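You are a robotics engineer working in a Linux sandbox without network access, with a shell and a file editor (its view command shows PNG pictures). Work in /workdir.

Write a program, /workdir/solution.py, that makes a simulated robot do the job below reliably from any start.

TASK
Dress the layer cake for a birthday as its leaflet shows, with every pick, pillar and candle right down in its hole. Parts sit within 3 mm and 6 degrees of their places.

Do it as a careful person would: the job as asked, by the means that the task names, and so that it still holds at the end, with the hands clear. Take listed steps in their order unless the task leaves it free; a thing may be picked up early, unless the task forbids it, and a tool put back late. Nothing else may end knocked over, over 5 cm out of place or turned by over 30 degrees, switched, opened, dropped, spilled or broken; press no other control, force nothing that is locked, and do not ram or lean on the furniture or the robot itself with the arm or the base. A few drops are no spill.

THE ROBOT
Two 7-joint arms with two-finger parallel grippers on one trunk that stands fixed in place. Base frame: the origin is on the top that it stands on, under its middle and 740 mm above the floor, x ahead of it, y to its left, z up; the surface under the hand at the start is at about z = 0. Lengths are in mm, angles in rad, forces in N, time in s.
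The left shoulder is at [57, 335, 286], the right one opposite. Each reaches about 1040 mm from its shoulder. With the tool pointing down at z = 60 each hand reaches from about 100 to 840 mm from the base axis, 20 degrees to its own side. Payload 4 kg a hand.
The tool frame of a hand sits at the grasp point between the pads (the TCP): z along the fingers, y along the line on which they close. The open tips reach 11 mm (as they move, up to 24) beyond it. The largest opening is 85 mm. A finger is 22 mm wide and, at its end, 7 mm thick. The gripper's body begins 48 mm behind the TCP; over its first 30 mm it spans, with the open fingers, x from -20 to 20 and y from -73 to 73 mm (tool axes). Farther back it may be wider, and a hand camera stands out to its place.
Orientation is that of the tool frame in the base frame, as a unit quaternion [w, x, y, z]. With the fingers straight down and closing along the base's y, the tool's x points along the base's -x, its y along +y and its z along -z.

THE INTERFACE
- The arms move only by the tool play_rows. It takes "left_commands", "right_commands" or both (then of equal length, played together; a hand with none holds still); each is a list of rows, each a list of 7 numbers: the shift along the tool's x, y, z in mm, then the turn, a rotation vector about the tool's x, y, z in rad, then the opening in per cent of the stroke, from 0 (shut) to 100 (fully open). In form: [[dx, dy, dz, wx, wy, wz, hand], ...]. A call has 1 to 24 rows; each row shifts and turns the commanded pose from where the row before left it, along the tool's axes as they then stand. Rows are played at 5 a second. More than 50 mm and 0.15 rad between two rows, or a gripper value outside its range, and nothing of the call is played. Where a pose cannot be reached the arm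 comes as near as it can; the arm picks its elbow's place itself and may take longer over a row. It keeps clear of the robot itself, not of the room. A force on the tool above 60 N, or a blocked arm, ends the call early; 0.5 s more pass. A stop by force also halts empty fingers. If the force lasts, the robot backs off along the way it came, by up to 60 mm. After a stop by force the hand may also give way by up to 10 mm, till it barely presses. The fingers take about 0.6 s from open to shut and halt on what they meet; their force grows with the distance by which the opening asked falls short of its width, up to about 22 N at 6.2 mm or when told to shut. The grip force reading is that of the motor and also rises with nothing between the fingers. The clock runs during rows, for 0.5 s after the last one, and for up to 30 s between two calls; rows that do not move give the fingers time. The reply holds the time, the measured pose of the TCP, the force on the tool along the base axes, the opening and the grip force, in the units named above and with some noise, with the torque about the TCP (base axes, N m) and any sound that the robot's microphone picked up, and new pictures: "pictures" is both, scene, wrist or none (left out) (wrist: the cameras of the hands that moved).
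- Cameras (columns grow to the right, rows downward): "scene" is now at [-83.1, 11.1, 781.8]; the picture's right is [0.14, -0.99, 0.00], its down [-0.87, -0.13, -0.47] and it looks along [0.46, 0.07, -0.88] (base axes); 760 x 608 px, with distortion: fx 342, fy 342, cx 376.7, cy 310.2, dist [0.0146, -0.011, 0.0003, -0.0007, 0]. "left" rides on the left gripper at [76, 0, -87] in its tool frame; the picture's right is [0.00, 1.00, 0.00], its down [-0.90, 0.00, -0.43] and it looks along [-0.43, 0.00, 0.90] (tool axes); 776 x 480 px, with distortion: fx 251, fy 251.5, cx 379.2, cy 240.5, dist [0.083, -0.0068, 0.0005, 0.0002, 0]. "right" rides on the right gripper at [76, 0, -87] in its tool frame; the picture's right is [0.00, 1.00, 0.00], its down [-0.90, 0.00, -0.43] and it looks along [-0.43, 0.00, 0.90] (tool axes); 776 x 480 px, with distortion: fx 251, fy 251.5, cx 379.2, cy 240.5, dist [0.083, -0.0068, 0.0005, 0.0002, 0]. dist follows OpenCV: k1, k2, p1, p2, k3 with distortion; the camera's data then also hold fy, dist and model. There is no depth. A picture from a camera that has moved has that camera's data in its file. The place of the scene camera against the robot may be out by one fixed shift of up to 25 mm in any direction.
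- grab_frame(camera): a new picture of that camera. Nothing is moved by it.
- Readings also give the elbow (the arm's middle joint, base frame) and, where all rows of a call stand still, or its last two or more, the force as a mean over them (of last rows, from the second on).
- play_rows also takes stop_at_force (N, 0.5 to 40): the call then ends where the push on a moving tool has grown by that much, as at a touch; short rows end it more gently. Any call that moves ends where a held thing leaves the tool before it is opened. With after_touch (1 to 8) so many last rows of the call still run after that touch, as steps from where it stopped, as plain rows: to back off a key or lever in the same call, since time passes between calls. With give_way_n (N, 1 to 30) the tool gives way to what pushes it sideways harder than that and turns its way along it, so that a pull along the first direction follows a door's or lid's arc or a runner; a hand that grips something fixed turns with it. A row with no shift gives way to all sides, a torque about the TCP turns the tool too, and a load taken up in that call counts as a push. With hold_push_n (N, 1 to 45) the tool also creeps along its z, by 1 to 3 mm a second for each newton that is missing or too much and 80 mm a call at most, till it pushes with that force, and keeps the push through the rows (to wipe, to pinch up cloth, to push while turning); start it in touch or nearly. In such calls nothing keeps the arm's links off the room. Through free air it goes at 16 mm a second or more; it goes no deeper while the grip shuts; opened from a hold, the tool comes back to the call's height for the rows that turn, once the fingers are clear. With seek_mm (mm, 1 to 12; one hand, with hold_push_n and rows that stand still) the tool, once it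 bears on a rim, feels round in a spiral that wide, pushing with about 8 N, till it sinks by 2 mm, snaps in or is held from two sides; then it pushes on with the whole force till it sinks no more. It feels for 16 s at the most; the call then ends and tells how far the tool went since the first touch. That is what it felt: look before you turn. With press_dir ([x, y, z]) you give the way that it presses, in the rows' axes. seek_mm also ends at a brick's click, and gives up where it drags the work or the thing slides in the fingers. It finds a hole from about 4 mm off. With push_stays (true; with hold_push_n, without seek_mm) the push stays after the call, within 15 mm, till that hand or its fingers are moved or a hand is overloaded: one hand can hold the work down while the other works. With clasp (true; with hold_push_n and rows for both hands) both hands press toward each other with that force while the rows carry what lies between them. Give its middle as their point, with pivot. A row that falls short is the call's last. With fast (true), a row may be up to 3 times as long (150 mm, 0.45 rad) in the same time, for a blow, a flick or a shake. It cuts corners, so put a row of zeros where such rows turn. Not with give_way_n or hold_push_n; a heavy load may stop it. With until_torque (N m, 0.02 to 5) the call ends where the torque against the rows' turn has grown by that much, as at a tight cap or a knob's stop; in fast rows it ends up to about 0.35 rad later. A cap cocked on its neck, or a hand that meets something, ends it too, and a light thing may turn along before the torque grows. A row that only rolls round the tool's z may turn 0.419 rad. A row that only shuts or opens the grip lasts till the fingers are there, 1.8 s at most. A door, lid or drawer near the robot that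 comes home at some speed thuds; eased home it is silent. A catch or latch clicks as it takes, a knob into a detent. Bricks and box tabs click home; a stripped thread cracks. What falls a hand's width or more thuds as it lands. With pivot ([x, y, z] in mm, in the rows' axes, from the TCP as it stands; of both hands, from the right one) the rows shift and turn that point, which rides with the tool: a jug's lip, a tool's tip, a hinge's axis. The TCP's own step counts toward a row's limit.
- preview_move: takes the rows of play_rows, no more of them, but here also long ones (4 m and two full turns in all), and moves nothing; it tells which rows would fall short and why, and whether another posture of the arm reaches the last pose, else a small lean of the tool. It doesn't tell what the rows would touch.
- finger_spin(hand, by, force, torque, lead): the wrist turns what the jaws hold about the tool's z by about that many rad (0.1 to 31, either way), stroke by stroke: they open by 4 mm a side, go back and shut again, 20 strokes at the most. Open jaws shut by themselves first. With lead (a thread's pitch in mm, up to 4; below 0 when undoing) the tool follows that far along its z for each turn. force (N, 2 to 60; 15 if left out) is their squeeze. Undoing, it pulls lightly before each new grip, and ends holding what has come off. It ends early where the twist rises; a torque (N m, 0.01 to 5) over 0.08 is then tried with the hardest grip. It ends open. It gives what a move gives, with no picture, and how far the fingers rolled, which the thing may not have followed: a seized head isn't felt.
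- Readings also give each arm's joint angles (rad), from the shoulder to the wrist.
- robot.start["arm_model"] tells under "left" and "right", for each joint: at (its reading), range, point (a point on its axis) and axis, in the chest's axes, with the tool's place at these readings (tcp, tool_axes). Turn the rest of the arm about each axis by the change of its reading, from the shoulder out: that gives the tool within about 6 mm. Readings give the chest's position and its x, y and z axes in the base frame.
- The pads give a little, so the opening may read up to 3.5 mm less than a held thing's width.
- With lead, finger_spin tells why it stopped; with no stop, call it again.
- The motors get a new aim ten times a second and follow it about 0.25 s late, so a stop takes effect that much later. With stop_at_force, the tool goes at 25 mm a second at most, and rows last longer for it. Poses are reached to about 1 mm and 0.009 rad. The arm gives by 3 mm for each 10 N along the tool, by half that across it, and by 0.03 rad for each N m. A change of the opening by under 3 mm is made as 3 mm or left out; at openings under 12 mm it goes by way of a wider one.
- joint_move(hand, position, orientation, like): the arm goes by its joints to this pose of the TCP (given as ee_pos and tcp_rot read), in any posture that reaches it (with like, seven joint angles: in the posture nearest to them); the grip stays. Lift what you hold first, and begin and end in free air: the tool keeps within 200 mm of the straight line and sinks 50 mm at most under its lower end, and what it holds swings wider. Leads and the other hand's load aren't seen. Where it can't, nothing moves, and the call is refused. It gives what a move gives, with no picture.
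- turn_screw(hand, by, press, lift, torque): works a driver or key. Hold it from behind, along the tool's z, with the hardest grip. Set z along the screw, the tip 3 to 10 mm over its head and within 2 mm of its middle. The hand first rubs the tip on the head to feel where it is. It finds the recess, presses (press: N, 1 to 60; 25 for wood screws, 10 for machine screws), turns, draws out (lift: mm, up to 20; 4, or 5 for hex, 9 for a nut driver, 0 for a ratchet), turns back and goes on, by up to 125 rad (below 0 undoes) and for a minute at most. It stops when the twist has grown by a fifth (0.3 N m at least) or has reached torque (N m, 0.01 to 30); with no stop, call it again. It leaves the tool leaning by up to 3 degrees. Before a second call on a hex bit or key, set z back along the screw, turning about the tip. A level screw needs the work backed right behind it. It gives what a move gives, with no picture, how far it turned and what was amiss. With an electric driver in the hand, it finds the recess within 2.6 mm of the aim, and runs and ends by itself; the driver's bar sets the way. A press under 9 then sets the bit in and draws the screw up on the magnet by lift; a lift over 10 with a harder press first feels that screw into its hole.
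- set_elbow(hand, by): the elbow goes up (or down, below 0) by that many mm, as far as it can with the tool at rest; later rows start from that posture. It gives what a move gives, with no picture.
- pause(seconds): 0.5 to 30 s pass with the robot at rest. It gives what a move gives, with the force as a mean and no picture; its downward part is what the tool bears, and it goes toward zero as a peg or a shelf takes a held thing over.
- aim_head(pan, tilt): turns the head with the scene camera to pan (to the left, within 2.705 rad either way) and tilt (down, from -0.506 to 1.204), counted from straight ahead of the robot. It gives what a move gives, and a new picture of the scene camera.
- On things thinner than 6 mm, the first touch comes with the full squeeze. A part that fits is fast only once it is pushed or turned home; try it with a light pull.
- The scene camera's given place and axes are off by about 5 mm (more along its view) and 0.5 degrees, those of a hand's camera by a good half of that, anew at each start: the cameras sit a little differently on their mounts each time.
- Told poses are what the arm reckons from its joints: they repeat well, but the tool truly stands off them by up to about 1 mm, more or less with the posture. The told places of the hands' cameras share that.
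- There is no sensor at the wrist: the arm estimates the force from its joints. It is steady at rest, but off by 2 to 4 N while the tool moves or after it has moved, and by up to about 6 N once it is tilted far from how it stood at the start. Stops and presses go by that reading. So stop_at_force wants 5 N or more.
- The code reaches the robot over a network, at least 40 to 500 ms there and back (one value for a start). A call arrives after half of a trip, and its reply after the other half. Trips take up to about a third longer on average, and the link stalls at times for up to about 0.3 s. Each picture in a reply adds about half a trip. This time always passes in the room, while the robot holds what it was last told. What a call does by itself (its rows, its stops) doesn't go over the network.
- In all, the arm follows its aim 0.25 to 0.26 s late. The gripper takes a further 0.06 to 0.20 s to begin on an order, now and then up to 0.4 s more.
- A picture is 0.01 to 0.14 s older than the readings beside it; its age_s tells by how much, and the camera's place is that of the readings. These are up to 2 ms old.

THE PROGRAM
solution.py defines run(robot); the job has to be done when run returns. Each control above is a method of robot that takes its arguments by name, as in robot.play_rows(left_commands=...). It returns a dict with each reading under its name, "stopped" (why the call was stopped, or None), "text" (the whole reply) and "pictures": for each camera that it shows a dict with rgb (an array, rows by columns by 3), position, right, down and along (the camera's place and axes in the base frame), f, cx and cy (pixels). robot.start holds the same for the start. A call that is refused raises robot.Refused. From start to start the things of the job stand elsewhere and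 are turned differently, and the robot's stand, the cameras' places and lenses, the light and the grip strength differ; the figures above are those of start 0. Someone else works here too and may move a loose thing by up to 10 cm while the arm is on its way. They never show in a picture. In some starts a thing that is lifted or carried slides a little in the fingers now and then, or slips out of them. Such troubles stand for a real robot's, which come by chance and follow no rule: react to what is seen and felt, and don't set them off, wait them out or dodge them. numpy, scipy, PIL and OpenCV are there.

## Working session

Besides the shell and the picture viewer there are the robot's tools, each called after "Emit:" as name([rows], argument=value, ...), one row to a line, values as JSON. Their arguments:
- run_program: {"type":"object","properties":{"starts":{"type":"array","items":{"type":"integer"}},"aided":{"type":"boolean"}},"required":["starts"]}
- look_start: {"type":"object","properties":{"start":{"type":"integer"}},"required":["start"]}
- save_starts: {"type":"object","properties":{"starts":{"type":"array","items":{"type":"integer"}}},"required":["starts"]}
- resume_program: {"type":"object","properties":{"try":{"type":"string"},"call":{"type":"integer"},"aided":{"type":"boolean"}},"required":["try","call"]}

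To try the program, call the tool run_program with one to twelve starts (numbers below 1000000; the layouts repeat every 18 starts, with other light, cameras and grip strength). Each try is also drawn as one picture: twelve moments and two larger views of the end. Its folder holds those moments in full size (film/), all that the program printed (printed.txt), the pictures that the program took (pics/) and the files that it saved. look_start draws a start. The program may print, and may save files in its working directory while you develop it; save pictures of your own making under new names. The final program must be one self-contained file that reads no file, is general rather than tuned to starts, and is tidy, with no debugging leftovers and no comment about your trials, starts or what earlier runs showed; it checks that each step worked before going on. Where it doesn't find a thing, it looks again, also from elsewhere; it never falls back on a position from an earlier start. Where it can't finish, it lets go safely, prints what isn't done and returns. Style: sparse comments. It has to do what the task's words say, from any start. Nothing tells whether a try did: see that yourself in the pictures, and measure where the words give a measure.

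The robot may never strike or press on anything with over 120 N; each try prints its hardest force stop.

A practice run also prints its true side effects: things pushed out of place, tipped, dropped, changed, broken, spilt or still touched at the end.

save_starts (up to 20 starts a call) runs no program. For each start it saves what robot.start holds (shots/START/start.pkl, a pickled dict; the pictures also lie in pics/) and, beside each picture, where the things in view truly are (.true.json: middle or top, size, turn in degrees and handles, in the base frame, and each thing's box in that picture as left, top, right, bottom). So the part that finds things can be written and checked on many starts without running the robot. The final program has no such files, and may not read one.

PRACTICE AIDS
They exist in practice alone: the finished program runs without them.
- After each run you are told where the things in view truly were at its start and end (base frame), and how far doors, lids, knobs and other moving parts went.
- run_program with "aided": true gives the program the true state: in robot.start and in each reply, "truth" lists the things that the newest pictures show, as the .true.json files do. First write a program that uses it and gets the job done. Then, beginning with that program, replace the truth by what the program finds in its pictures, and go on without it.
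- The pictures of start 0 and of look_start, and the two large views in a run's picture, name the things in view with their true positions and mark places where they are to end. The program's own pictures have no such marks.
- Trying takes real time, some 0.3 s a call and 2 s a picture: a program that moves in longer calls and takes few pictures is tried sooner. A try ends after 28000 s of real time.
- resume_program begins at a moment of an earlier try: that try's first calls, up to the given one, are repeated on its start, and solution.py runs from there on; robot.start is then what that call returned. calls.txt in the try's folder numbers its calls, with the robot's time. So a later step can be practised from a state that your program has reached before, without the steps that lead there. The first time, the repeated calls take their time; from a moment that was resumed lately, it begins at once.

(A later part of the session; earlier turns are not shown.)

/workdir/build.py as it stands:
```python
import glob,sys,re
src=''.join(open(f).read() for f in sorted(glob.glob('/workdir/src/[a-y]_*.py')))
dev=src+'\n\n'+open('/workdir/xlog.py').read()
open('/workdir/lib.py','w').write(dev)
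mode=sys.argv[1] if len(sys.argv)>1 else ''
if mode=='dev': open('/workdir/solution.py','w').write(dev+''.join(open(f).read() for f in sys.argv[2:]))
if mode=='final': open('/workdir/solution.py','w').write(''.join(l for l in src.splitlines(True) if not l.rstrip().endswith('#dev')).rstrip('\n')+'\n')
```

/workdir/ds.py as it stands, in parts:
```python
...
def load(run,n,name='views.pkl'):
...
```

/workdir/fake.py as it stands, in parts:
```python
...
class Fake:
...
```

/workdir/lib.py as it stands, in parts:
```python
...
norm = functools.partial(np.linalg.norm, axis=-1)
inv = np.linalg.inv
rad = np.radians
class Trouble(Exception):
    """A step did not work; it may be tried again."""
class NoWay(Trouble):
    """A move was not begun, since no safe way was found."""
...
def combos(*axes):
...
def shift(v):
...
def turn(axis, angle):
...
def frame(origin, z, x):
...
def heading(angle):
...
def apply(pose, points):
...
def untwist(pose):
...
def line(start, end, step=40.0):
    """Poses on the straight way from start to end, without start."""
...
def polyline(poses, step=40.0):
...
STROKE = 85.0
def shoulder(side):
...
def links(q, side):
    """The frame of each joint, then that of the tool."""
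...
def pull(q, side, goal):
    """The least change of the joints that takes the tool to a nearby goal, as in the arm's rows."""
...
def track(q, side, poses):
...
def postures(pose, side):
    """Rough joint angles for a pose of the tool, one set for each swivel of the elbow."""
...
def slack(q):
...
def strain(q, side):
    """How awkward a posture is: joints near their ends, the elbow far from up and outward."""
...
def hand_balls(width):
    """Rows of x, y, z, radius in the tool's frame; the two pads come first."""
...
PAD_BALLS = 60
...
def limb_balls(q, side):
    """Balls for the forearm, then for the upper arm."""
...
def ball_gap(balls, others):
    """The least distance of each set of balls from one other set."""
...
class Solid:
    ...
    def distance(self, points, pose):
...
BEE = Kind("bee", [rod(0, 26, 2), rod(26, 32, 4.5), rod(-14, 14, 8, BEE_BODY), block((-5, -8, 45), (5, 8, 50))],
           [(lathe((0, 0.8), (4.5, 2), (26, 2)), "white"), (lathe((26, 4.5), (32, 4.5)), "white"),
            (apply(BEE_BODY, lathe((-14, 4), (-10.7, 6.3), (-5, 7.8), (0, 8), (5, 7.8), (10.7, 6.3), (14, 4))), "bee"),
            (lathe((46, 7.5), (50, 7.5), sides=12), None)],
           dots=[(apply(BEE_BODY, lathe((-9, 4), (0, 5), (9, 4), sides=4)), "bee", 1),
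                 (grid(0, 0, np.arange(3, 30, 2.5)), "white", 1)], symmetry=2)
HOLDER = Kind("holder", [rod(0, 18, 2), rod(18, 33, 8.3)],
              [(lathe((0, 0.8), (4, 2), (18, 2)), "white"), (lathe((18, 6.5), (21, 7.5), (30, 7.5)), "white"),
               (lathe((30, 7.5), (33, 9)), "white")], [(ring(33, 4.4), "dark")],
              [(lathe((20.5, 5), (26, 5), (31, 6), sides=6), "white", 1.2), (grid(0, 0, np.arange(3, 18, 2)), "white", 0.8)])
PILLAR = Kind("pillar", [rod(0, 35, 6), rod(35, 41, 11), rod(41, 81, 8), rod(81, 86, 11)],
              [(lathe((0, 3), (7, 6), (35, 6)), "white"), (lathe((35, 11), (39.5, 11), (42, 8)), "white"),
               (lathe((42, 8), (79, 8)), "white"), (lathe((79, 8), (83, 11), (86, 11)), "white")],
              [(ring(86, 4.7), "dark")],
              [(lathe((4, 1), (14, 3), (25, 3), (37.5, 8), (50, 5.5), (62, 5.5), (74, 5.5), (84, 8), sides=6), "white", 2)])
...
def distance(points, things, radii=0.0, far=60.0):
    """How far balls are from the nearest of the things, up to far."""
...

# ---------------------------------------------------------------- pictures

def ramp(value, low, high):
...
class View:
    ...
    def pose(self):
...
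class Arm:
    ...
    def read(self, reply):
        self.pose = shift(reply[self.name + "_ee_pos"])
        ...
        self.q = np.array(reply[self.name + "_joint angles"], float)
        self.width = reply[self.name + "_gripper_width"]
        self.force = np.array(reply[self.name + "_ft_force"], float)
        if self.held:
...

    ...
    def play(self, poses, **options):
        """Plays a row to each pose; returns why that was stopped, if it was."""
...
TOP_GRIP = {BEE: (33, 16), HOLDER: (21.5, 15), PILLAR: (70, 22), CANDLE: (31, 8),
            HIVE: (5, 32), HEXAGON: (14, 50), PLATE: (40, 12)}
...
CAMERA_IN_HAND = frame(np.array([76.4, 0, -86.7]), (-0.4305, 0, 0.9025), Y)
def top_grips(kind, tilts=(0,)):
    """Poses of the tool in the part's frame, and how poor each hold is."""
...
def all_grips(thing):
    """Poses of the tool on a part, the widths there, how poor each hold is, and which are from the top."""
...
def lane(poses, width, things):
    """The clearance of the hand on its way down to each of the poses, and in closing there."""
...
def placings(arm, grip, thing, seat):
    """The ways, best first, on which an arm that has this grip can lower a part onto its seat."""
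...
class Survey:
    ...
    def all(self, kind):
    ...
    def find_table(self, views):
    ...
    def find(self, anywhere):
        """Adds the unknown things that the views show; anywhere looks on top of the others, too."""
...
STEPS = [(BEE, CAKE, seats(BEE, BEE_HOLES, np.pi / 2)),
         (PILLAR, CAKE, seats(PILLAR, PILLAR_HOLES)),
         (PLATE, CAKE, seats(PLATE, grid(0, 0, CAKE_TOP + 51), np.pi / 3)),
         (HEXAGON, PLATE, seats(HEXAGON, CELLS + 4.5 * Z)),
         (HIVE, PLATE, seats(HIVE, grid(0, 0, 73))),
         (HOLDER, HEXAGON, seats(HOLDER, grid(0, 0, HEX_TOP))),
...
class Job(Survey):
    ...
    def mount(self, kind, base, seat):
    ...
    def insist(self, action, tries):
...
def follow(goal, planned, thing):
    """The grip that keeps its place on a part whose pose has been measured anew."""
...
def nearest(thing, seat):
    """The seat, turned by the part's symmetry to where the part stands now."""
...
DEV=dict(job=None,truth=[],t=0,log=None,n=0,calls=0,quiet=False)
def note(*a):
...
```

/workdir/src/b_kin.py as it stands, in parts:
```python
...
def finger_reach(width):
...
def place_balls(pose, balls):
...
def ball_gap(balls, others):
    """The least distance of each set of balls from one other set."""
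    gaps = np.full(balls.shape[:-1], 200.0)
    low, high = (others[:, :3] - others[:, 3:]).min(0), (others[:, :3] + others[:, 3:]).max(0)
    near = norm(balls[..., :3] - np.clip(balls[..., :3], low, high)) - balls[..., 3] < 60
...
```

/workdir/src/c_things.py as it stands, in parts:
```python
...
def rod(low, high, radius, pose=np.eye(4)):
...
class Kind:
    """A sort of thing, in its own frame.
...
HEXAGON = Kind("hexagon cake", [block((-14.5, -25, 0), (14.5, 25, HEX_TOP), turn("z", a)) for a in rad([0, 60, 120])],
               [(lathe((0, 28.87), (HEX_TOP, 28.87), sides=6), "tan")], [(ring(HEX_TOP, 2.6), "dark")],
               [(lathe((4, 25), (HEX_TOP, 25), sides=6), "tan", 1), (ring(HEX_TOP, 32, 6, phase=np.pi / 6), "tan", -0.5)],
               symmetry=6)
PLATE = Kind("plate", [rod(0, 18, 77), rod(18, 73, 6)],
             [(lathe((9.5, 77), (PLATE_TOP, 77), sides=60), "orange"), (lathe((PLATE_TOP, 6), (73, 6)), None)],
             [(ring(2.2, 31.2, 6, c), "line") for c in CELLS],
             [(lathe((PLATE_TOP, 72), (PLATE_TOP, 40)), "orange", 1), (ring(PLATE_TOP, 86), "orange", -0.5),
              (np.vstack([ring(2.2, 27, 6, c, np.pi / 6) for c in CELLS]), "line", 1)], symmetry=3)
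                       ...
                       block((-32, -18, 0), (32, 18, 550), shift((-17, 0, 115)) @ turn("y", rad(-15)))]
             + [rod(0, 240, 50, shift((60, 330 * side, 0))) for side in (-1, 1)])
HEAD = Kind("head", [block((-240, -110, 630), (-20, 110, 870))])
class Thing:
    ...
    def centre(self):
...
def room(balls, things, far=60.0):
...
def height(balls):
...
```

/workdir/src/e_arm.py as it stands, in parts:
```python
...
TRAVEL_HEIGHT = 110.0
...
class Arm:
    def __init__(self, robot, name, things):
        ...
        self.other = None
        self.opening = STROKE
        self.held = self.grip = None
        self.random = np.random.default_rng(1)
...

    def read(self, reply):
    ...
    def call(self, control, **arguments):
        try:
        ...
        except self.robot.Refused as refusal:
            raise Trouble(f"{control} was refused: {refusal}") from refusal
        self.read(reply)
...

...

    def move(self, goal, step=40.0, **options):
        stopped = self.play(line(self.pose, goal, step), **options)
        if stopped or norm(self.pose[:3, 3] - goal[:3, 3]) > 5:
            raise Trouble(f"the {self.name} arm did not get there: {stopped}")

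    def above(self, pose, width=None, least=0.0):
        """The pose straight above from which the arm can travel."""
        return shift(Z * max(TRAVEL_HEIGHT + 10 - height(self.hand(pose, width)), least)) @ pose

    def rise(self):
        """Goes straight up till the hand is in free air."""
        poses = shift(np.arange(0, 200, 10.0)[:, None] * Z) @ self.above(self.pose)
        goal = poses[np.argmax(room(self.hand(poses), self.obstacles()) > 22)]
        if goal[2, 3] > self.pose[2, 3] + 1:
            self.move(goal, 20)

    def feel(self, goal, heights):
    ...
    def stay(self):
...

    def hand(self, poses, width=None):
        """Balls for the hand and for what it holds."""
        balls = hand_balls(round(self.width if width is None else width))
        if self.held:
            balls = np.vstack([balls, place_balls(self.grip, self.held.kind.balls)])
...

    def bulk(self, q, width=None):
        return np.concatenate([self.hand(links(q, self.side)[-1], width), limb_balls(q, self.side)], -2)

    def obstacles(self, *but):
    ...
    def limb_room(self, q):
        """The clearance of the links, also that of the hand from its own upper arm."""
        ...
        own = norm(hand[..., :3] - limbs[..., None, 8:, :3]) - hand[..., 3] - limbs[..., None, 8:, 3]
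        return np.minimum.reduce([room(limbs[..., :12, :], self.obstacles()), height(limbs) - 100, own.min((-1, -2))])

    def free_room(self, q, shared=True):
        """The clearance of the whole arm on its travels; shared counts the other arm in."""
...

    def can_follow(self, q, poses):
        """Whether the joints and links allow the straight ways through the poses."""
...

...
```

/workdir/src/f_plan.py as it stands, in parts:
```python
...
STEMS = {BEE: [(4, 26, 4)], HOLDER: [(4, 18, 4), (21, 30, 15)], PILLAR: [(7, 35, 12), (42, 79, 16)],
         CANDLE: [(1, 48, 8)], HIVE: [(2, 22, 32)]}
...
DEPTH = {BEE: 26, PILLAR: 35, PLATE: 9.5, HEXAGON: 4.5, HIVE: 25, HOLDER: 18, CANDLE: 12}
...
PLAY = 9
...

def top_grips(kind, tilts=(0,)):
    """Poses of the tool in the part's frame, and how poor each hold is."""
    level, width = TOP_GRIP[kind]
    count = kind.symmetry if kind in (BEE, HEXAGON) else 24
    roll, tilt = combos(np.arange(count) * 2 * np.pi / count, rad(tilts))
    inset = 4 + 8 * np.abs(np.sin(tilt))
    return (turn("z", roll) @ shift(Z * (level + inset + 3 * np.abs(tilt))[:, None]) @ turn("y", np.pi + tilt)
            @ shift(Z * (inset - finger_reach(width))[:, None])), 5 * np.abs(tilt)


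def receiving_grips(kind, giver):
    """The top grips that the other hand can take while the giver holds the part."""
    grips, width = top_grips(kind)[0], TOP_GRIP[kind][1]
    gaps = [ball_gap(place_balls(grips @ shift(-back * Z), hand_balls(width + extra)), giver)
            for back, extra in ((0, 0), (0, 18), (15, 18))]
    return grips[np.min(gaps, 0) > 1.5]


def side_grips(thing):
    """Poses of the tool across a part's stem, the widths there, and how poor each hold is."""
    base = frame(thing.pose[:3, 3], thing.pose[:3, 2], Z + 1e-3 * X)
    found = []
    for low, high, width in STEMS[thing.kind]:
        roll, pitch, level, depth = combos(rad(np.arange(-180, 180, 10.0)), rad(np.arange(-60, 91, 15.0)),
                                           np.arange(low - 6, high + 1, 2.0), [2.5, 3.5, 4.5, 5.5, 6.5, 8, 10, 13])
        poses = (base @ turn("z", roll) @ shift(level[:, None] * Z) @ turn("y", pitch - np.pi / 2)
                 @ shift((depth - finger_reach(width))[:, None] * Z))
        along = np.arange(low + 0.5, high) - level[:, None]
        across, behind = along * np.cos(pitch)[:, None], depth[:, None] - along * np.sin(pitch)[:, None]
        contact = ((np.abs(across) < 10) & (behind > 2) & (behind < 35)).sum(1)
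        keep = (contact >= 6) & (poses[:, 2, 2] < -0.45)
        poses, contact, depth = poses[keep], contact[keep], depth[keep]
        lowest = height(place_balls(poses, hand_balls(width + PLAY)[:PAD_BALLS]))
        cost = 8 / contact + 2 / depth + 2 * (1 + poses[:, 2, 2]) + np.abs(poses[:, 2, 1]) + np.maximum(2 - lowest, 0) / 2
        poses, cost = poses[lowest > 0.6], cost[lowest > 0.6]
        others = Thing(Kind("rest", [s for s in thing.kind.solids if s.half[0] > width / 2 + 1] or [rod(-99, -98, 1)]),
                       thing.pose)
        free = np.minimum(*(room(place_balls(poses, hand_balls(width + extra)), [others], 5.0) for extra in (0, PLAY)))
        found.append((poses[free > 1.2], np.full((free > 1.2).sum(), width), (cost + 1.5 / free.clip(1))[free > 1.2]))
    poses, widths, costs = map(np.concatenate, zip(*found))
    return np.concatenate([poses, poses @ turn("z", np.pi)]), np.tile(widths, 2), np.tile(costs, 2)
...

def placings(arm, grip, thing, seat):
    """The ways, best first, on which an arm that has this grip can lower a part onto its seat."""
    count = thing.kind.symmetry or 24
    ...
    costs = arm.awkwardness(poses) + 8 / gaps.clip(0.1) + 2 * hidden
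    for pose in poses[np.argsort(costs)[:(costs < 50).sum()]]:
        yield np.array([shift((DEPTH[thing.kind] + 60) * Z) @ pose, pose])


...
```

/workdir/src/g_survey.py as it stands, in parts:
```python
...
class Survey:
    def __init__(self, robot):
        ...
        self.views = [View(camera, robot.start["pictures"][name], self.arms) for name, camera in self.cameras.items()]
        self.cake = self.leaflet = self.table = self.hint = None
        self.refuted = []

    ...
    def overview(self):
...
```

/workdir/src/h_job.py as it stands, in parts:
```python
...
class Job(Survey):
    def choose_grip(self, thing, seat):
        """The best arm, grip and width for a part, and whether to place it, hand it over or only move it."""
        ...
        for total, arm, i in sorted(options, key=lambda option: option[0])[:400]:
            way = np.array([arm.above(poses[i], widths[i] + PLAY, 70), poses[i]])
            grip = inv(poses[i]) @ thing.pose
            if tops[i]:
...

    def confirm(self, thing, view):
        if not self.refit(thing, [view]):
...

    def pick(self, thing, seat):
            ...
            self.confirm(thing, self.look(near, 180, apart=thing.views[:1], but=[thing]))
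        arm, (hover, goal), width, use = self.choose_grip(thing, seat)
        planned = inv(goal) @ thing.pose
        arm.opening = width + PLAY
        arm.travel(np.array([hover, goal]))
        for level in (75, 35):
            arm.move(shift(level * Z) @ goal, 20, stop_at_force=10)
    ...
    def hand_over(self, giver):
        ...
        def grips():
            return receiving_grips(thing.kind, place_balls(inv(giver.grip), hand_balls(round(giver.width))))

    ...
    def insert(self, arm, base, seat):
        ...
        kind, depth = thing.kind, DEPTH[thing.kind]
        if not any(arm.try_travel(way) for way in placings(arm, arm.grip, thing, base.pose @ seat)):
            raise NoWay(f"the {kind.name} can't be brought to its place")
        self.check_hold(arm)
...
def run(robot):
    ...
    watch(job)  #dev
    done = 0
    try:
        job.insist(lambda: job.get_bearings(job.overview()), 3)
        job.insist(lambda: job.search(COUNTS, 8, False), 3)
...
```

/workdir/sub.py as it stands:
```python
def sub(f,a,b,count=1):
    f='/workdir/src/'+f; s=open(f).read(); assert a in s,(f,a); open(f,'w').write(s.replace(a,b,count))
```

```bash
cd /workdir && cat > dry.py <<'E'
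import lib,fake,time,sys
from ds import *
def dry(S,n,steps=None,verbose=False):
    F=fake.Fake(n%18); J=Job(F); J.things[:]=S.things; J.cake,J.leaflet,J.table=S.cake,S.leaflet,S.table
    for k in J.cameras: vars(J.cameras[k]).update(vars(S.cameras[k]))
    rep=F.rep
    def rep2():
        o=rep()
        for a in J.arms:
            if F.w[a.name]<1:
                T=links(F.q[a.name],a.side)[-1]; p=(T@[0,0,18,1])[:3]; t=min((t for t in J.things if t.kind in TOP_GRIP),key=lambda t:distance(p,[t]))
                if not a.held: a.w0=max(4,2*min(t.kind.solids,key=lambda s:s.distance(p[None],t.pose)[0]).half[0]) if t.kind in(BEE,HOLDER,PILLAR) and a.opening_before<26 and a.opening_before!=25 else TOP_GRIP[t.kind][1]
                o[a.name+'_gripper_width']=a.opening_before-(18 if a.other.held and not a.held and a.opening_before>26 else 9) if not a.held else a.width
            else: a.opening_before=round(F.w[a.name])
        return o
    F.rep=rep2
    def snap(*arms):
        out=[]
        for a in arms:
            T=a.pose@CAMERA_IN_HAND; p=dict(F.start['pictures'][a.name],position=T[:3,3],along=T[:3,2],right=T[:3,0]); out.append(View(J.cameras[a.name],p,J.arms))
        return out
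    J.snap=snap; J.refit=lambda *a:True; J.fit_grip=lambda *a:None; J.check_hold=lambda a:None
    J.sight=lambda arm,base,seat: nearest(arm.held,base.pose@seat)@inv(arm.grip)
    J.search=lambda *a:None
    Arm.feel=lambda s,goal,h: s.play(goal[None]) if len(h) and h[-1]<0 else None
    log=[]; lib.note=lambda *a: (log.append(' '.join(map(str,a))), verbose and print(log[-1]))
    for kind,bearer,poses in steps or STEPS:
        for base in J.all(bearer):
            for seat in poses:
                t,c=F.t,time.process_time()
                try: J.insist(lambda:J.mount(kind,base,seat),3)
                except Trouble as e: log.append('FAIL %s %s'%(kind.name,e)); verbose and print(log[-1])
                if verbose: print('   t %.0f cpu %.1f'%(F.t-t,time.process_time()-c),F.n)
    return log,F
E
cat > t/d1.py <<'E'
from dry import *
lib.DEV['quiet']=True
n=int(sys.argv[1]); S=load('010',n); S.table=S.find_table(S.views); S.find(False)
log,F=dry(S,n,verbose=True)
E
cd t; timeout 550 python d1.py 1 2>&1 | grep -v "closed\|taken\|seated\|tip" | cut -c1-170
```

```text
== bee at [322.96 556.16   8.38] yaw 26 tilt 92
  plan left hand over w 4 cost 6.0 gap 5.9 [-0.02  0.03 -1.  ] [-8.    0.   20.88] [ 1. -0.  0.]
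   t 47 cpu 5.8 {'rows': 26}
== bee at [165.74 179.17   8.43] yaw 8 tilt 91
  plan right hand over w 4 cost 6.1 gap 6.7 [-0.    0.01 -1.  ] [-10.     0.    21.88] [1. 0. 0.]
!!  the left arm can't make way
== bee at [ 97.78 -53.36   7.08] yaw 127 tilt 90
!!  the bee can't be gripped where it is
== bee at [145.54 251.02  23.26] yaw 32 tilt 135
  plan right hand over w 4 cost 4.9 gap 15.0 [-0.15  0.21 -0.97] [-5.2  -0.   11.38] [ 0.87 -0.    0.5 ]
!!  the left arm can't make way
FAIL bee the left arm can't make way
   t 15 cpu 23.6 {'rows': 33}
== bee at [ 94.9  245.26  12.96] yaw -176 tilt 91
  plan right move w 4 cost 6.3 gap 5.8 [-0.09  0.5  -0.86] [-5.2   0.   23.88] [ 0.87  0.   -0.5 ]
  plan right hand over w 4 cost 7.1 gap 5.7 [-0.21  0.24 -0.95] [-11.59   0.    23.99] [ 0.97  0.   -0.26]
!!  the left arm can't make way
== bee at [216.04 276.65  10.02] yaw 86 tilt 71
  plan right hand over w 4 cost 7.4 gap 3.4 [ 0.02  0.07 -1.  ] [-11.59   0.    24.99] [ 0.97  0.   -0.26]
!!  the left arm can't make way
== bee at [165.74 179.17   8.43] yaw 8 tilt 91
  plan right hand over w 4 cost 6.3 gap 5.7 [-0.    0.01 -1.  ] [-8.    0.   20.88] [1. 0. 0.]
!!  the left arm can't make way
FAIL bee the left arm can't make way
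   t 3 cpu 5.2 {'rows': 35}
== bee at [ 97.78 -53.36   7.08] yaw 127 tilt 90
!!  the bee can't be gripped where it is
== bee at [145.54 251.02  23.26] yaw 32 tilt 135
  plan right hand over w 4 cost 4.9 gap 15.0 [-0.29  0.4  -0.87] [-7.73  0.    9.31] [ 0.97 -0.    0.26]
   t 59 cpu 42.7 {'rows': 64, 'jm': 1}
== bee at [ 94.9  245.26  12.96] yaw -176 tilt 91
  plan right move w 4 cost 6.3 gap 6.7 [-0.09  0.5  -0.86] [-3.46  0.   23.88] [ 0.87  0.   -0.5 ]
  plan right hand over w 4 cost 7.0 gap 5.7 [-0.21  0.24 -0.95] [-11.59   0.    23.99] [ 0.97  0.   -0.26]
!!  the left arm can't make way
== bee at [216.04 276.65  10.02] yaw 86 tilt 71
  plan right hand over w 4 cost 7.6 gap 3.4 [ 0.02  0.07 -1.  ] [-11.59   0.    24.99] [ 0.97  0.   -0.26]
!!  the left arm can't make way
== bee at [165.74 179.17   8.43] yaw 8 tilt 91
  plan right hand over w 4 cost 6.0 gap 5.7 [-0.    0.01 -1.  ] [-10.     0.    20.88] [1. 0. 0.]
!!  the hands find no place to meet
FAIL bee the hands find no place to meet
   t 25 cpu 36.8 {'rows': 74, 'jm': 3}
== bee at [ 97.78 -53.36   7.08] yaw 127 tilt 90
!!  the bee can't be gripped where it is
== bee at [ 94.9  245.26  12.96] yaw -176 tilt 91
  plan right move w 4 cost 6.1 gap 5.0 [-0.09  0.5  -0.86] [-3.46  0.   21.88] [ 0.87  0.   -0.5 ]
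  plan right hand over w 4 cost 6.4 gap 5.2 [-0.21  0.24 -0.95] [-9.66 -0.   23.47] [ 0.97  0.   -0.26]
!!  the left arm can't make way
== bee at [216.04 276.65  10.02] yaw 86 tilt 71
  plan right hand over w 4 cost 7.8 gap 3.4 [ 0.02  0.07 -1.  ] [-11.59   0.    24.99] [ 0.97  0.   -0.26]
!!  the left arm can't make way
FAIL bee the left arm can't make way
   t 15 cpu 41.2 {'rows': 76, 'jm': 6}
== pillar at [365.82 330.42  50.04] yaw -0 tilt 0
  plan left place w 22 cost 1.0 gap 15.0 [ 0. -0. -1.] [ 0.    0.   94.26] [-0. -0. -1.]
!!  the fingers missed the pillar
== pillar at [358.35 383.5   49.87] yaw -0 tilt 0
  plan left place w 22 cost 0.9 gap 15.0 [-0.  0. -1.] [ 0.    0.   94.26] [-0.  0. -1.]
   t 53 cpu 36.5 {'rows': 110, 'jm': 6}
== pillar at [373.42 276.07  49.79] yaw 0 tilt 0
  plan right place w 22 cost 0.6 gap 15.0 [-0.  0. -1.] [ 0.   -0.   94.26] [-0.  0. -1.]
   t 32 cpu 18.8 {'rows': 129, 'jm': 6}
== pillar at [365.82 330.42  50.04] yaw -0 tilt 0
  plan left place w 22 cost 1.0 gap 15.0 [ 0. -0. -1.] [ 0.    0.   94.26] [-0. -0. -1.]
   t 35 cpu 17.0 {'rows': 150, 'jm': 6}
== plate at [520.1  364.45  36.24] yaw 45 tilt 0
  plan left place w 12 cost 0.6 gap 15.0 [ 0.  0. -1.] [ 0.   0.  64.5] [-0. -0. -1.]
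   t 30 cpu 1.6 {'rows': 169, 'jm': 6}
== hexagon cake at [ 341.85 -330.74   17.88] yaw 39 tilt 0
  plan left place w 50 cost 1.9 gap 15.0 [ 0.24 -0.09 -0.97] [ 5.4   0.   35.24] [-0.26  0.   -0.97]
!!  the hexagon cake can't be brought to its place
== hexagon cake at [ 104.64 -215.34   17.98] yaw 34 tilt 0
  plan left place w 50 cost 0.6 gap 15.0 [ 0. -0. -1.] [ 0.   -0.   35.16] [-0. -0. -1.]
!!  the right arm can't make way
== hexagon cake at [ 236.69 -147.69   17.23] yaw 51 tilt 0
  plan left place w 50 cost 0.7 gap 15.0 [-0. -0. -1.] [ 0.    0.   35.16] [-0.  0. -1.]
!!  the hexagon cake can't be brought to its place
FAIL hexagon cake the hexagon cake can't be brought to its place
   t 49 cpu 4.1 {'rows': 202, 'jm': 6}
== hexagon cake at [ 313.   -362.98   19.49] yaw 39 tilt 0
  plan left place w 50 cost 1.9 gap 15.0 [ 0.24 -0.09 -0.97] [ 5.4  -0.   35.24] [-0.26  0.   -0.97]
!!  the hexagon cake can't be brought to its place
== hexagon cake at [ 104.64 -215.34   17.98] yaw 34 tilt 0
  plan left place w 50 cost 0.6 gap 15.0 [ 0. -0. -1.] [ 0.   -0.   35.16] [-0. -0. -1.]
!!  the right arm can't make way
== hexagon cake at [ 204.99 -182.96   19.49] yaw 51 tilt 0
  plan left place w 50 cost 0.5 gap 15.0 [-0. -0. -1.] [-0.   -0.   35.16] [-0.  0. -1.]
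!!  the hexagon cake can't be brought to its place
FAIL hexagon cake the hexagon cake can't be brought to its place
   t 43 cpu 3.9 {'rows': 234, 'jm': 6}
== hexagon cake at [ 312.97 -377.9    19.5 ] yaw 39 tilt 0
  plan left place w 50 cost 2.0 gap 15.0 [ 0.24 -0.09 -0.97] [ 5.4   0.   35.24] [-0.26 -0.   -0.97]
!!  the hexagon cake can't be brought to its place
== hexagon cake at [ 104.64 -215.34   17.98] yaw 34 tilt 0
  plan left place w 50 cost 0.8 gap 15.0 [ 0. -0. -1.] [ 0.   -0.   35.16] [-0. -0. -1.]
!!  the right arm can't make way
== hexagon cake at [ 246.96 -209.89   19.51] yaw 51 tilt 0
  plan left place w 50 cost 0.5 gap 15.0 [-0. -0. -1.] [ 0.    0.   35.16] [-0. -0. -1.]
!!  the hexagon cake can't be brought to its place
FAIL hexagon cake the hexagon cake can't be brought to its place
   t 43 cpu 4.0 {'rows': 266, 'jm': 6}
== hive at [ 440.28 -107.42   17.87] yaw -3 tilt 0
  plan left place w 32 cost 1.0 gap 7.2 [-0.  0. -1.] [-0.   -0.   28.57] [-0.  0. -1.]
```

```bash
cd /workdir && python - <<'E'
f='/workdir/src/e_arm.py'; s=open(f).read()
i=s.index('    def can_follow(')
s=s[:i]+'''    def can_follow(self, q, poses, shared=False):
        """Whether the joints and links allow the straight ways through the poses."""
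        if len(poses) < 2:
            return np.ones(q.shape[:-1], bool)
        path = track(q, self.side, polyline(poses))
        gap = self.limb_room(path)
        if shared:
            gap = np.minimum(gap, ball_gap(self.bulk(path)[..., ::2, :], limb_balls(self.other.q, -self.side)) - 10)
        return (slack(path).min(0) > 0.17) & (gap.min(0) > 5)

    def awkwardness(self, poses):
        q = postures(poses, self.side)
        return (strain(q, self.side) + 0.35 * np.abs(q - self.q).max(-1)).min(-1)

    def posture_for(self, poses, shared=False):
        """The best posture at the first of the poses from which the others can be followed."""
        q = postures(poses[0], self.side)
        q = pull(q[slack(q) > 0.17], self.side, poses[0])
        if len(q):
            q = q[self.free_room(q, shared) > 8]
        if len(q):
            q = q[self.can_follow(q, poses, shared)]
        return q[np.argmin(strain(q, self.side) + 0.3 * norm(q - self.q))] if len(q) else None

    def fill(self, way):
        """For each leg of a route, the postures along it, a row apart."""
        legs = []
        for start, end in zip(way, way[1:]):
            tools = links(np.linspace(start, end, 30), self.side)[-1]
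            steps = untwist(inv(tools[:-1]) @ tools[1:])
            length = np.cumsum(np.r_[0, np.maximum(norm(steps[:, :3]) / 44, norm(steps[:, 3:]) / 0.13) + 1e-6])
            marks = np.linspace(0, length[-1], int(length[-1]) + 2)[1:]
            legs.append(start + np.interp(marks, length, np.linspace(0, 1, 30))[:, None] * (end - start))
        return legs

    def route(self, poses, shared):
        """The legs of a way through free air along which the joints can run evenly."""
        goal = self.posture_for(poses, shared)
        if goal is not None:
            ends = np.array([self.q, goal])
            margin = min(20, self.free_room(ends, shared).min() - 3)
            tools = links(ends, self.side)[-1]
            vias = [ends[:0]]
            for away in (70 * Z, 150 * Z, 230 * Z, -100 * tools[:, :3, 2], 70 * Z - 100 * tools[:, :3, 2]):
                clear = track(ends, self.side, shift(np.linspace(0, 1, 4)[1:, None, None] * away) @ tools)[-1]
                vias += [clear[:1], clear[1:], clear]
            random = ends.mean(0) + self.random.normal(size=(300, 7)) * np.linspace(0.15, 0.8, 300)[:, None]
            for via in itertools.chain(vias, random[slack(random) > 0.17, None][:150]):
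                if not len(via) or slack(via).min() > 0.17 and self.free_room(via, shared).min() > margin:
                    legs = self.fill([self.q, *via, goal])
                    path = np.vstack(legs)
                    if all(self.free_room(part, shared).min() > margin for part in (path[::-5], path)):
                        return legs
        raise NoWay(f"the {self.name} arm finds no way")

    def rows_serve(self, start, path, poses):
        """Whether rows, in which the elbow goes its own way, do as well as the postures of a path."""
        if not len(path):
            return True
        real = track(start, self.side, links(path, self.side)[-1])
        return (slack(real).min() > min(0.17, slack(start) - 0.02)
                and self.free_room(real).min() > min(12, self.free_room(np.array([start, path[-1]])).min() - 6)
                and strain(real[-1], self.side) < strain(path[-1], self.side) + 0.6
                and self.can_follow(real[-1], poses, True))

    def travel(self, poses, shared=False):
        """Goes through free air to the first of the poses, ready to follow the others.

        The other arm makes way, unless shared says that it has to stay."""
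        if not shared:
            path = np.vstack([self.q, *self.route(poses, False)])
            ahead = track(path[-1], self.side, polyline(poses)) if len(poses) > 1 else path[:0]
            self.other.make_way(self.bulk(np.vstack([path, ahead])))
        legs = self.route(poses, True)
        path = np.vstack(legs)
        tools = np.concatenate([links(path[:-1], self.side)[-1], poses[:1]])
        if not self.rows_serve(self.q, path, poses):
            apart = np.flatnonzero(ball_gap(self.hand(tools), self.other.hand(self.other.pose)) > 55)
            if not len(apart) or not self.rows_serve(path[apart[-1]], path[apart[-1] + 1:], poses):
                raise NoWay(f"the {self.name} arm has no room to swing")
            if apart[0]:
                self.follow(tools[:apart[0] + 1])
            for i in np.cumsum([len(leg) for leg in legs]) - 1:
                if apart[0] < i < apart[-1]:
                    self.swing(path[i])
            self.swing(path[apart[-1]])
            tools = tools[min(apart[-1] + 1, len(tools) - 1):]
        self.follow(tools)

    def try_travel(self, poses, shared=False):
        try:
            self.travel(poses, shared)
        except NoWay:
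            return False
        return True

    def swing(self, q):
        tool = links(q, self.side)[-1]
        quaternion = np.roll(Rotation.from_matrix(tool[:3, :3]).as_quat(), 1)
        stopped = self.call("joint_move", hand=self.name, position=tool[:3, 3].tolist(),
                            orientation=quaternion.tolist(), like=q.tolist())["stopped"]
        self.aim = tool
        if stopped:
            raise Trouble(f"the {self.name} arm was stopped: {stopped}")

    def make_way(self, swept):
        """Gets as far out of some balls as it can."""
        swept = swept[:, PAD_BALLS:].reshape(-1, 4)
        swept = swept[np.unique(np.round(swept / 25), axis=0, return_index=True)[1]]
        now = ball_gap(self.bulk(self.q), swept)
        if now > 45:
            return
        bearing, far, z, roll = combos(rad(np.arange(-20, 150, 20)) * self.side, (340, 440), (230, 340, 450), rad([0, 90, -90]))
        places = (shoulder(self.side) + heading(bearing) * far[:, None]) * [1, 1, 0] + Z * z[:, None]
        poses = frame(places, -Z, self.pose[:3, 0] + 1e-3 * X) @ turn("z", roll)
        q = postures(poses, self.side)
        cost = strain(q, self.side) + np.abs(q - self.q).max(-1)
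        gaps = ball_gap(self.bulk(q[np.arange(len(q)), cost.argmin(1)])[:, ::2], swept)
        cost = cost.min(1) + np.maximum(90 - gaps, 0) / 15 + 50 * (gaps < now + 10)
        any(self.try_travel(poses[i:i + 1], True) for i in np.argsort(cost)[:40] if cost[i] < 50)


'''
s=s.replace('''    def move(self, goal, step=40.0, **options):
        stopped = self.play(line(self.pose, goal, step), **options)
        if stopped or norm(self.pose[:3, 3] - goal[:3, 3]) > 5:
            raise Trouble(f"the {self.name} arm did not get there: {stopped}")
''','''    def follow(self, poses, **options):
        stopped = self.play(poses, **options)
        if stopped or norm(self.pose[:3, 3] - poses[-1, :3, 3]) > 8:
            raise Trouble(f"the {self.name} arm did not get there: {stopped}")

    def move(self, goal, step=40.0, **options):
        self.follow(line(self.pose, goal, step), **options)
''').replace('''raise Trouble(f"{control} was refused''','''raise NoWay(f"{control} was refused''')
open(f,'w').write(s)
E
python build.py; cat > t/d2.py <<'E'
from dry import *
lib.DEV['quiet']=True
import os
S=load('010',1); S.table=S.find_table(S.views); S.find(False)
th=min(S.all(BEE),key=lambda t:norm(t.centre-[98,-53,8]))
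poses,widths,costs,tops=all_grips(th); A=S.arms[0]
g=lane(poses,4,A.obstacles(th)); print(len(poses),(g>1).sum(),np.sort(g)[-5:])
for A in S.arms:
    aw=A.awkwardness(poses); ok=np.flatnonzero((g>1)&(aw<40)); print(A.name,len(ok))
    for i in ok[:6]:
        way=np.array([A.above(poses[i],13,70),poses[i]]); q=postures(way[0],A.side); q=pull(q[slack(q)>.17],A.side,way[0])
        print(g[i],aw[i],poses[i][:3,2],A.free_room(q,False),room(A.hand(way[0]),A.obstacles()),room(A.hand(way[0],13),A.obstacles()),A.can_follow(q,way))
P=S.all(PLATE)[0]; P.pose=S.cake.pose@STEPS[2][2][0]; seat=P.pose@STEPS[3][2][0]; h=S.all(HEXAGON)[0]
grip=inv(top_grips(HEXAGON)[0][0]); ps=seat@turn('z',np.arange(6)*np.pi/3)@inv(grip); print(lane(ps,50,A.obstacles(h)),A.awkwardness(ps),len(list(placings(A,grip,h,seat))))
E
cd t; python d2.py
```

```text
156 0 [-6.27 -5.22 -5.22 -5.08 -5.08]
left 0
right 0
[ 9.3  -5.32 -5.32  9.3  -5.32 -5.32] [0.41 1.68 1.32 0.95 0.58 0.22] 2
```

```bash
cd /workdir && python - <<'E'
from sub import sub
sub('e_arm.py','''    def above(self, pose, width=None, least=0.0):
        """The pose straight above from which the arm can travel."""
        return shift(Z * max(TRAVEL_HEIGHT + 10 - height(self.hand(pose, width)), least)) @ pose

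    def rise(self):
        """Goes straight up till the hand is in free air."""
        poses = shift(np.arange(0, 200, 10.0)[:, None] * Z) @ self.above(self.pose)
        goal = poses[np.argmax(room(self.hand(poses), self.obstacles()) > 22)]
        if goal[2, 3] > self.pose[2, 3] + 1:
            self.move(goal, 20)
''','''    def above(self, pose, least=0):
        """The nearest pose straight above that is in free air."""
        poses = shift(np.arange(least, 260, 10)[:, None] * Z) @ pose
        hand = self.hand(poses, self.opening if not self.held else None)
        gaps = np.minimum(room(hand, self.obstacles()), height(hand) - TRAVEL_HEIGHT + 20)
        return poses[np.argmax(gaps.clip(max=22) - 0.03 * np.arange(len(poses)))]

    def rise(self):
        goal = self.above(self.pose)
        if goal[2, 3] > self.pose[2, 3] + 1:
            self.move(goal, 20)
''')
sub('e_arm.py','''    def hand(self, poses, width=None):
        """Balls for the hand and for what it holds."""
        balls = hand_balls(round(self.width if width is None else width))
''','''    def hand(self, poses):
        """Balls for the hand and for what it holds."""
        balls = hand_balls(round(self.width if self.held else self.opening))
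''')
sub('e_arm.py','self.hand(poses, self.opening if not self.held else None)','self.hand(poses)')
sub('e_arm.py','''    def bulk(self, q, width=None):
        return np.concatenate([self.hand(links(q, self.side)[-1], width), limb_balls(q, self.side)], -2)''','''    def bulk(self, q):
        return np.concatenate([self.hand(links(q, self.side)[-1]), limb_balls(q, self.side)], -2)''')
sub('f_plan.py','''        yield np.array([shift((DEPTH[thing.kind] + 60) * Z) @ pose, pose])
''','''        yield np.array([arm.above(pose, DEPTH[thing.kind] + 60), pose])
''')
sub('f_plan.py','''    for pose in poses[np.argsort(costs)[:(costs < 50).sum()]]:''','''    for pose in poses[np.argsort(costs)[:(costs < 30).sum()]]:''')
sub('h_job.py','''            way = np.array([arm.above(poses[i], widths[i] + PLAY, 70), poses[i]])
''','''            arm.opening = widths[i] + PLAY
            way = np.array([arm.above(poses[i], 75), poses[i]])
''')
sub('g_survey.py','''        self.cake = self.leaflet = self.table = self.hint = None
''','''        self.cake = self.leaflet = self.table = self.hint = None
''')
sub('h_job.py','''    done = 0
    try:
''','''    done = 0
    try:
''')
sub('e_arm.py','''        self.opening = STROKE
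''','''        self.opening = 20.0
''')
E
cat > x2.py <<'E'
_surveyed=surveyed
def surveyed(job):
    _surveyed(job); job.overview(); raise Trouble('survey only')
E
python build.py dev x2.py; cat > t/d2.py <<'E'
from dry import *
lib.DEV['quiet']=True
S=load('010',1); S.table=S.find_table(S.views); S.find(False)
th=min(S.all(BEE),key=lambda t:norm(t.centre-[98,-53,8])); print(th.pose[:3,3],th.pose[:3,2])
poses,widths,costs,tops=all_grips(th); A=S.arms[0]
g=lane(poses,4,A.obstacles(th))
for i in np.argsort(-g)[:5]: print(poses[i][:3,3],poses[i][:3,2],[(t.kind.name,lane(poses[i],4,[t]).round(1)) for t in A.obstacles(th) if lane(poses[i],4,[t])<2])
E
cd t; python d2.py;  timeout 550 python d1.py 1 2>&1 | grep -v "closed\|taken\|seated\|tip\|plan\|==" | cut -c1-170
```

```text
[ 77.73 -68.29   6.97] [0.8 0.6 0. ]
[ 79.94 -71.4   28.52] [-0.1   0.14 -0.98] [('trunk', np.float64(-5.1))]
[ 79.94 -71.4   28.52] [-0.1   0.14 -0.98] [('trunk', np.float64(-5.1))]
[ 79.83 -71.26  27.53] [-0.1   0.14 -0.98] [('trunk', np.float64(-5.2))]
[ 79.83 -71.26  27.53] [-0.1   0.14 -0.98] [('trunk', np.float64(-5.2))]
[ 81.54 -70.21  28.53] [-0.1   0.14 -0.98] [('trunk', np.float64(-6.3))]
   t 50 cpu 3.5 {'rows': 27}
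   t 54 cpu 2.7 {'rows': 52, 'jm': 3}
!!  the bee can't be gripped where it is
!!  the right arm finds no way
!!  the right arm finds no way
FAIL bee the right arm finds no way
   t 24 cpu 34.5 {'rows': 65, 'jm': 3}
   t 46 cpu 2.7 {'rows': 91, 'jm': 4}
!!  the bee can't be gripped where it is
   t 75 cpu 30.4 {'rows': 124, 'jm': 6}
!!  the right arm finds no way
!!  the bee can't be gripped where it is
!!  the right arm finds no way
FAIL bee the right arm finds no way
   t 26 cpu 11.9 {'rows': 134, 'jm': 6}
   t 33 cpu 21.6 {'rows': 154, 'jm': 6}
   t 28 cpu 16.6 {'rows': 173, 'jm': 6}
   t 32 cpu 17.7 {'rows': 192, 'jm': 6}
   t 27 cpu 1.7 {'rows': 211, 'jm': 6}
   t 39 cpu 4.9 {'rows': 229, 'jm': 8}
!!  the left arm finds no way
   t 58 cpu 22.4 {'rows': 254, 'jm': 11}
!!  the left arm finds no way
!!  the left arm finds no way
!!  the left arm finds no way
FAIL hexagon cake the left arm finds no way
   t 15 cpu 3.0 {'rows': 266, 'jm': 11}
   t 29 cpu 14.4 {'rows': 285, 'jm': 11}
!!  the left arm finds no way
   t 59 cpu 10.1 {'rows': 316, 'jm': 12}
!!  the holder had to be moved first
!!  the holder can't be brought to its place
   t 153 cpu 22.2 {'rows': 393, 'jm': 14}
   t 38 cpu 15.5 {'rows': 414, 'jm': 15}
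   t 29 cpu 47.7 {'rows': 433, 'jm': 15}
   t 37 cpu 47.1 {'rows': 454, 'jm': 17}
   t 36 cpu 45.1 {'rows': 474, 'jm': 17}
```

```bash
cd /workdir && python - <<'E'
from sub import sub
f='/workdir/src/f_plan.py'; s=open(f).read()
i=s.index('def top_grips('); j=s.index('def placings(')
s=s[:i]+'''def top_grips(kind, tilts=(0,)):
    """Poses of the tool in the part's frame, and how poor each hold is."""
    level, width = TOP_GRIP[kind]
    count = kind.symmetry if kind in (BEE, HEXAGON) else 24
    roll, tilt = combos(np.arange(count) * 2 * np.pi / count, rad(tilts))
    inset = 4 + 8 * np.abs(np.sin(tilt))
    return (turn("z", roll) @ shift(Z * (level + inset + 3 * np.abs(tilt))[:, None]) @ turn("y", np.pi + tilt)
            @ shift(Z * (inset - finger_reach(width))[:, None])), 5 * np.abs(tilt)


def side_grips(thing, low, high, width):
    """Poses of the tool across a stretch of a part's stem, and how poor each hold is."""
    roll, pitch, level, depth = combos(rad(np.arange(-180, 180, 7.5)), rad(np.arange(-60, 91, 15)),
                                       np.linspace(low - 6, high, 15), [2.5, 3.5, 4.5, 5.5, 6.5, 8, 10, 13])
    poses = (frame(thing.pose[:3, 3], thing.pose[:3, 2], Z + 1e-3 * X) @ turn("z", roll) @ shift(level[:, None] * Z)
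             @ turn("y", pitch - np.pi / 2) @ shift((depth - finger_reach(width))[:, None] * Z))
    along = np.arange(low + 0.5, high) - level[:, None]
    across, behind = along * np.cos(pitch)[:, None], depth[:, None] - along * np.sin(pitch)[:, None]
    contact = ((np.abs(across) < 10) & (behind > 2) & (behind < 35)).sum(1)
    keep = (contact >= 6) & (poses[:, 2, 2] < -0.45)
    poses, contact, depth = poses[keep], contact[keep], depth[keep]
    lowest = height(place_balls(poses, hand_balls(width + PLAY)[:PAD_BALLS]))
    cost = 8 / contact + 2 / depth + 2 * (1 + poses[:, 2, 2]) + np.abs(poses[:, 2, 1]) + np.maximum(2 - lowest, 0) / 2
    keep = np.flatnonzero(lowest > 0.6)
    keep = keep[::len(keep) // 2500 + 1]
    poses, cost = poses[keep], cost[keep]
    wider = [Thing(Kind("", [solid]), thing.pose) for solid in thing.kind.solids if solid.half[0] > width / 2 + 1]
    free = np.minimum(*(room(place_balls(poses, hand_balls(width + extra)), wider, 5.0) for extra in (0, PLAY)))
    poses, cost = poses[free > 1.2], (cost + 1.5 / free.clip(1))[free > 1.2]
    return np.concatenate([poses, poses @ turn("z", np.pi)]), np.tile(cost, 2)


def receiving_grips(kind, grip, width):
    """The top grips that one hand can take while the other holds the part with a grip of some width."""
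    grips, giver = top_grips(kind)[0], place_balls(inv(grip), hand_balls(round(width)))
    for back, extra in ((0, 0), (0, 2 * PLAY), (15, 2 * PLAY)):
        grips = grips[ball_gap(place_balls(grips @ shift(-back * Z), hand_balls(TOP_GRIP[kind][1] + extra)), giver) > 1.5]
    return grips


def lane(poses, width, things):
    """The clearance of the hand on its way down to each of the poses, and in closing there."""
    opened = place_balls(poses, hand_balls(width + PLAY))
    gaps = [room(place_balls(poses, hand_balls(width)[:PAD_BALLS]), things, 15.0), height(opened) + 1]
    return np.min(gaps + [room(opened + [0, 0, up, 0], things, 15.0) for up in (0, 25, 70)], 0)


def rank(arms, thing, poses, costs, width):
    """The arms and grips that have room at a part, about the best first."""
    down = poses[:, 2, 2] < -0.45
    poses, costs = poses[down], costs[down]
    unseen = ramp(apply(inv(poses), thing.centre[None])[:, 0, 0], 0, -10)
    costs = costs + 0.6 * unseen + 0.3 * arms[0].random.random(len(poses))
    costs = costs + 0.5 * np.array([arm.awkwardness(poses) for arm in arms])
    order = np.argsort(costs.min(0))[:(costs.min(0) < 25).sum()]
    waiting = []
    for first in range(0, len(order), 150):
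        batch = order[first:first + 150]
        for i, gap in zip(batch, lane(poses[batch], width, arms[0].obstacles(thing))):
            waiting += [(cost + 6 / gap, i, arm.name) for cost, arm in zip(costs[:, i], arms) if gap > 1 and cost < 25]
        waiting.sort()
        bound = costs[:, batch[-1]].min() + 0.8 if first + 150 < len(order) else np.inf
        while waiting and waiting[0][0] < bound:
            _, i, name = waiting.pop(0)
            yield next(arm for arm in arms if arm.name == name), poses[i]


def pick_plans(arms, thing, seat):
    """Arms, grips and widths for a part, and whether it can then be placed, handed over or only moved."""
    def from_top(tilts):
        poses, costs = top_grips(kind, tilts)
        for arm, pose in rank(arms, thing, thing.pose @ poses, costs, TOP_GRIP[kind][1]):
            fits = len(placings(arm, inv(pose) @ thing.pose, thing, seat))
            yield arm, pose, TOP_GRIP[kind][1], "place" if fits else "move"

    def from_side(low, high, width):
        for arm, pose in itertools.islice(rank(arms, thing, *side_grips(thing, low, high, width), width), 200):
            fits = len(receiving_grips(kind, inv(pose) @ thing.pose, width))
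            yield arm, pose, width, "hand over" if fits else "move"

    kind, makeshifts = thing.kind, []
    for plan in itertools.chain(from_top([0, -15, 15, -30, 30]), *[from_side(*stem) for stem in STEMS.get(kind, ())],
                                from_top([-45, 45, -60, 60])):
        if plan[-1] == "move":
            makeshifts.append(plan)
        else:
            yield plan
    yield from makeshifts


'''+s[j:]
s=s.replace('''    """The ways, best first, on which an arm that has this grip can lower a part onto its seat."""''','''    """The poses, best first, in which an arm that has this grip can hold a part on its seat."""''')
s=s.replace('''    for pose in poses[np.argsort(costs)[:(costs < 30).sum()]]:
        yield np.array([arm.above(pose, DEPTH[thing.kind] + 60), pose])
''','''    return poses[np.argsort(costs)[:(costs < 30).sum()]]
''')
open(f,'w').write(s)
f='/workdir/src/h_job.py'; s=open(f).read()
i=s.index('    def choose_grip('); j=s.index('    def confirm(')
s=s[:i]+s[j:]
open(f,'w').write(s)
sub('h_job.py','''        arm, (hover, goal), width, use = self.choose_grip(thing, seat)
        planned = inv(goal) @ thing.pose
        arm.opening = width + PLAY
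        arm.travel(np.array([hover, goal]))
''','''        for arm, goal, width, use in pick_plans(self.arms, thing, seat):
            arm.opening = width + PLAY
            if arm.try_travel(np.array([arm.above(goal, 75), goal])):
                break
        else:
            raise NoWay(f"the {thing.kind.name} can't be gripped where it is")
        planned = inv(goal) @ thing.pose
        note("  plan", arm.name, use, "w", width, "gap %.1f" % lane(goal, width, arm.obstacles(thing)), goal[:3, 2], planned[:3, 3], planned[:3, 2])  #dev
''')
sub('h_job.py','receiving_grips(thing.kind, place_balls(inv(giver.grip), hand_balls(round(giver.width))))','receiving_grips(thing.kind, giver.grip, giver.width)')
sub('h_job.py','''        if not any(arm.try_travel(way) for way in placings(arm, arm.grip, thing, base.pose @ seat)):
''','''        goals = placings(arm, arm.grip, thing, base.pose @ seat)
        if not any(arm.try_travel(np.array([arm.above(goal, depth + 60), goal])) for goal in goals):
''')
sub('c_things.py','''             + [rod(0, 240, 50, shift((60, 330 * side, 0))) for side in (-1, 1)])''',
'''             + [rod(*size, shift((60, 330 * side, 0))) for side in (-1, 1) for size in ((0, 240, 50), (240, 335, 72))])''')
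sub('e_arm.py','limbs[..., :12, :]','limbs[..., :11, :]')
sub('b_kin.py','''    gaps = np.full(balls.shape[:-1], 200.0)
''','''    gaps = np.full(balls.shape[:-1], 200.0)
''')
E
python build.py dev x2.py; cd t;  timeout 550 python d1.py 1 2>&1 | grep -v "closed\|taken\|seated\|tip\|==" | cut -c1-170
```

```text
  plan left hand over w 4 gap 5.8 [-0.02  0.03 -1.  ] [-10.     0.    20.88] [ 1. -0.  0.]
   t 50 cpu 2.8 {'rows': 27}
  plan right hand over w 4 gap 4.7 [-0.    0.01 -1.  ] [-10.     0.    19.88] [1. 0. 0.]
   t 54 cpu 2.2 {'rows': 52, 'jm': 3}
  plan left hand over w 4 gap 1.9 [-0.15  0.21 -0.97] [ 0.   -0.   21.88] [ 1. -0.  0.]
   t 56 cpu 17.6 {'rows': 80, 'jm': 4}
  plan right hand over w 4 gap 15.0 [-0.29  0.4  -0.87] [-7.73  0.   14.31] [ 0.97 -0.    0.26]
   t 54 cpu 10.9 {'rows': 106, 'jm': 8}
  plan right hand over w 4 gap 3.9 [-0.6  -0.09 -0.79] [-8.    0.   21.88] [ 1. -0.  0.]
   t 59 cpu 5.7 {'rows': 136, 'jm': 8}
  plan right hand over w 4 gap 2.8 [ 0.02  0.07 -1.  ] [-9.66  0.   24.47] [ 0.97  0.   -0.26]
   t 63 cpu 3.1 {'rows': 166, 'jm': 8}
  plan left place w 22 gap 15.0 [ 0. -0. -1.] [ 0.   -0.   94.26] [-0.  0. -1.]
   t 33 cpu 12.8 {'rows': 185, 'jm': 8}
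  plan left place w 22 gap 15.0 [-0.  0. -1.] [ 0.    0.   94.26] [-0.  0. -1.]
   t 30 cpu 2.8 {'rows': 204, 'jm': 8}
  plan right place w 22 gap 15.0 [-0.  0. -1.] [ 0.    0.   94.26] [-0.  0. -1.]
   t 34 cpu 6.0 {'rows': 222, 'jm': 8}
  plan left place w 12 gap 15.0 [ 0.  0. -1.] [ 0.   0.  64.5] [-0.  0. -1.]
   t 29 cpu 2.1 {'rows': 241, 'jm': 8}
  plan right place w 50 gap 15.0 [-0.2  -0.16 -0.97] [ 5.4   0.   35.24] [-0.26 -0.   -0.97]
   t 29 cpu 2.2 {'rows': 259, 'jm': 8}
  plan left place w 50 gap 15.0 [ 0.02 -0.26 -0.97] [ 5.4  -0.   35.24] [-0.26 -0.   -0.97]
   t 55 cpu 3.6 {'rows': 281, 'jm': 10}
  plan left place w 50 gap 15.0 [-0. -0. -1.] [ 0.   -0.   35.16] [-0. -0. -1.]
   t 30 cpu 1.5 {'rows': 298, 'jm': 10}
  plan left place w 32 gap 7.2 [-0.  0. -1.] [-0.    0.   28.57] [-0. -0. -1.]
   t 30 cpu 2.3 {'rows': 317, 'jm': 10}
  plan left hand over w 4 gap 8.8 [-0.17  0.   -0.99] [-0.83  0.   19.66] [0.97 0.   0.26]
   t 65 cpu 3.7 {'rows': 346, 'jm': 14}
  plan left hand over w 4 gap 6.2 [ 0.03  0.06 -1.  ] [-0.86  0.   20.88] [1. 0. 0.]
   t 53 cpu 2.9 {'rows': 374, 'jm': 14}
  plan left move w 15 gap 5.9 [-0. -0. -1.] [30.    0.   20.97] [-1. -0.  0.]
!!  the holder had to be moved first
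  plan left hand over w 4 gap 6.7 [-0.  0. -1.] [-3.71 -0.   19.88] [ 1. -0.  0.]
   t 93 cpu 9.1 {'rows': 421, 'jm': 17}
  plan right place w 8 gap 9.0 [-0.  0. -1.] [ 0.    0.   55.47] [-0.  0. -1.]
   t 27 cpu 3.9 {'rows': 440, 'jm': 17}
  plan right place w 8 gap 8.9 [-0.  0. -1.] [ 0.    0.   55.47] [-0.  0. -1.]
   t 26 cpu 2.6 {'rows': 459, 'jm': 17}
  plan left place w 8 gap 8.8 [ 0. -0. -1.] [ 0.    0.   55.47] [-0. -0. -1.]
   t 30 cpu 2.0 {'rows': 478, 'jm': 17}
```

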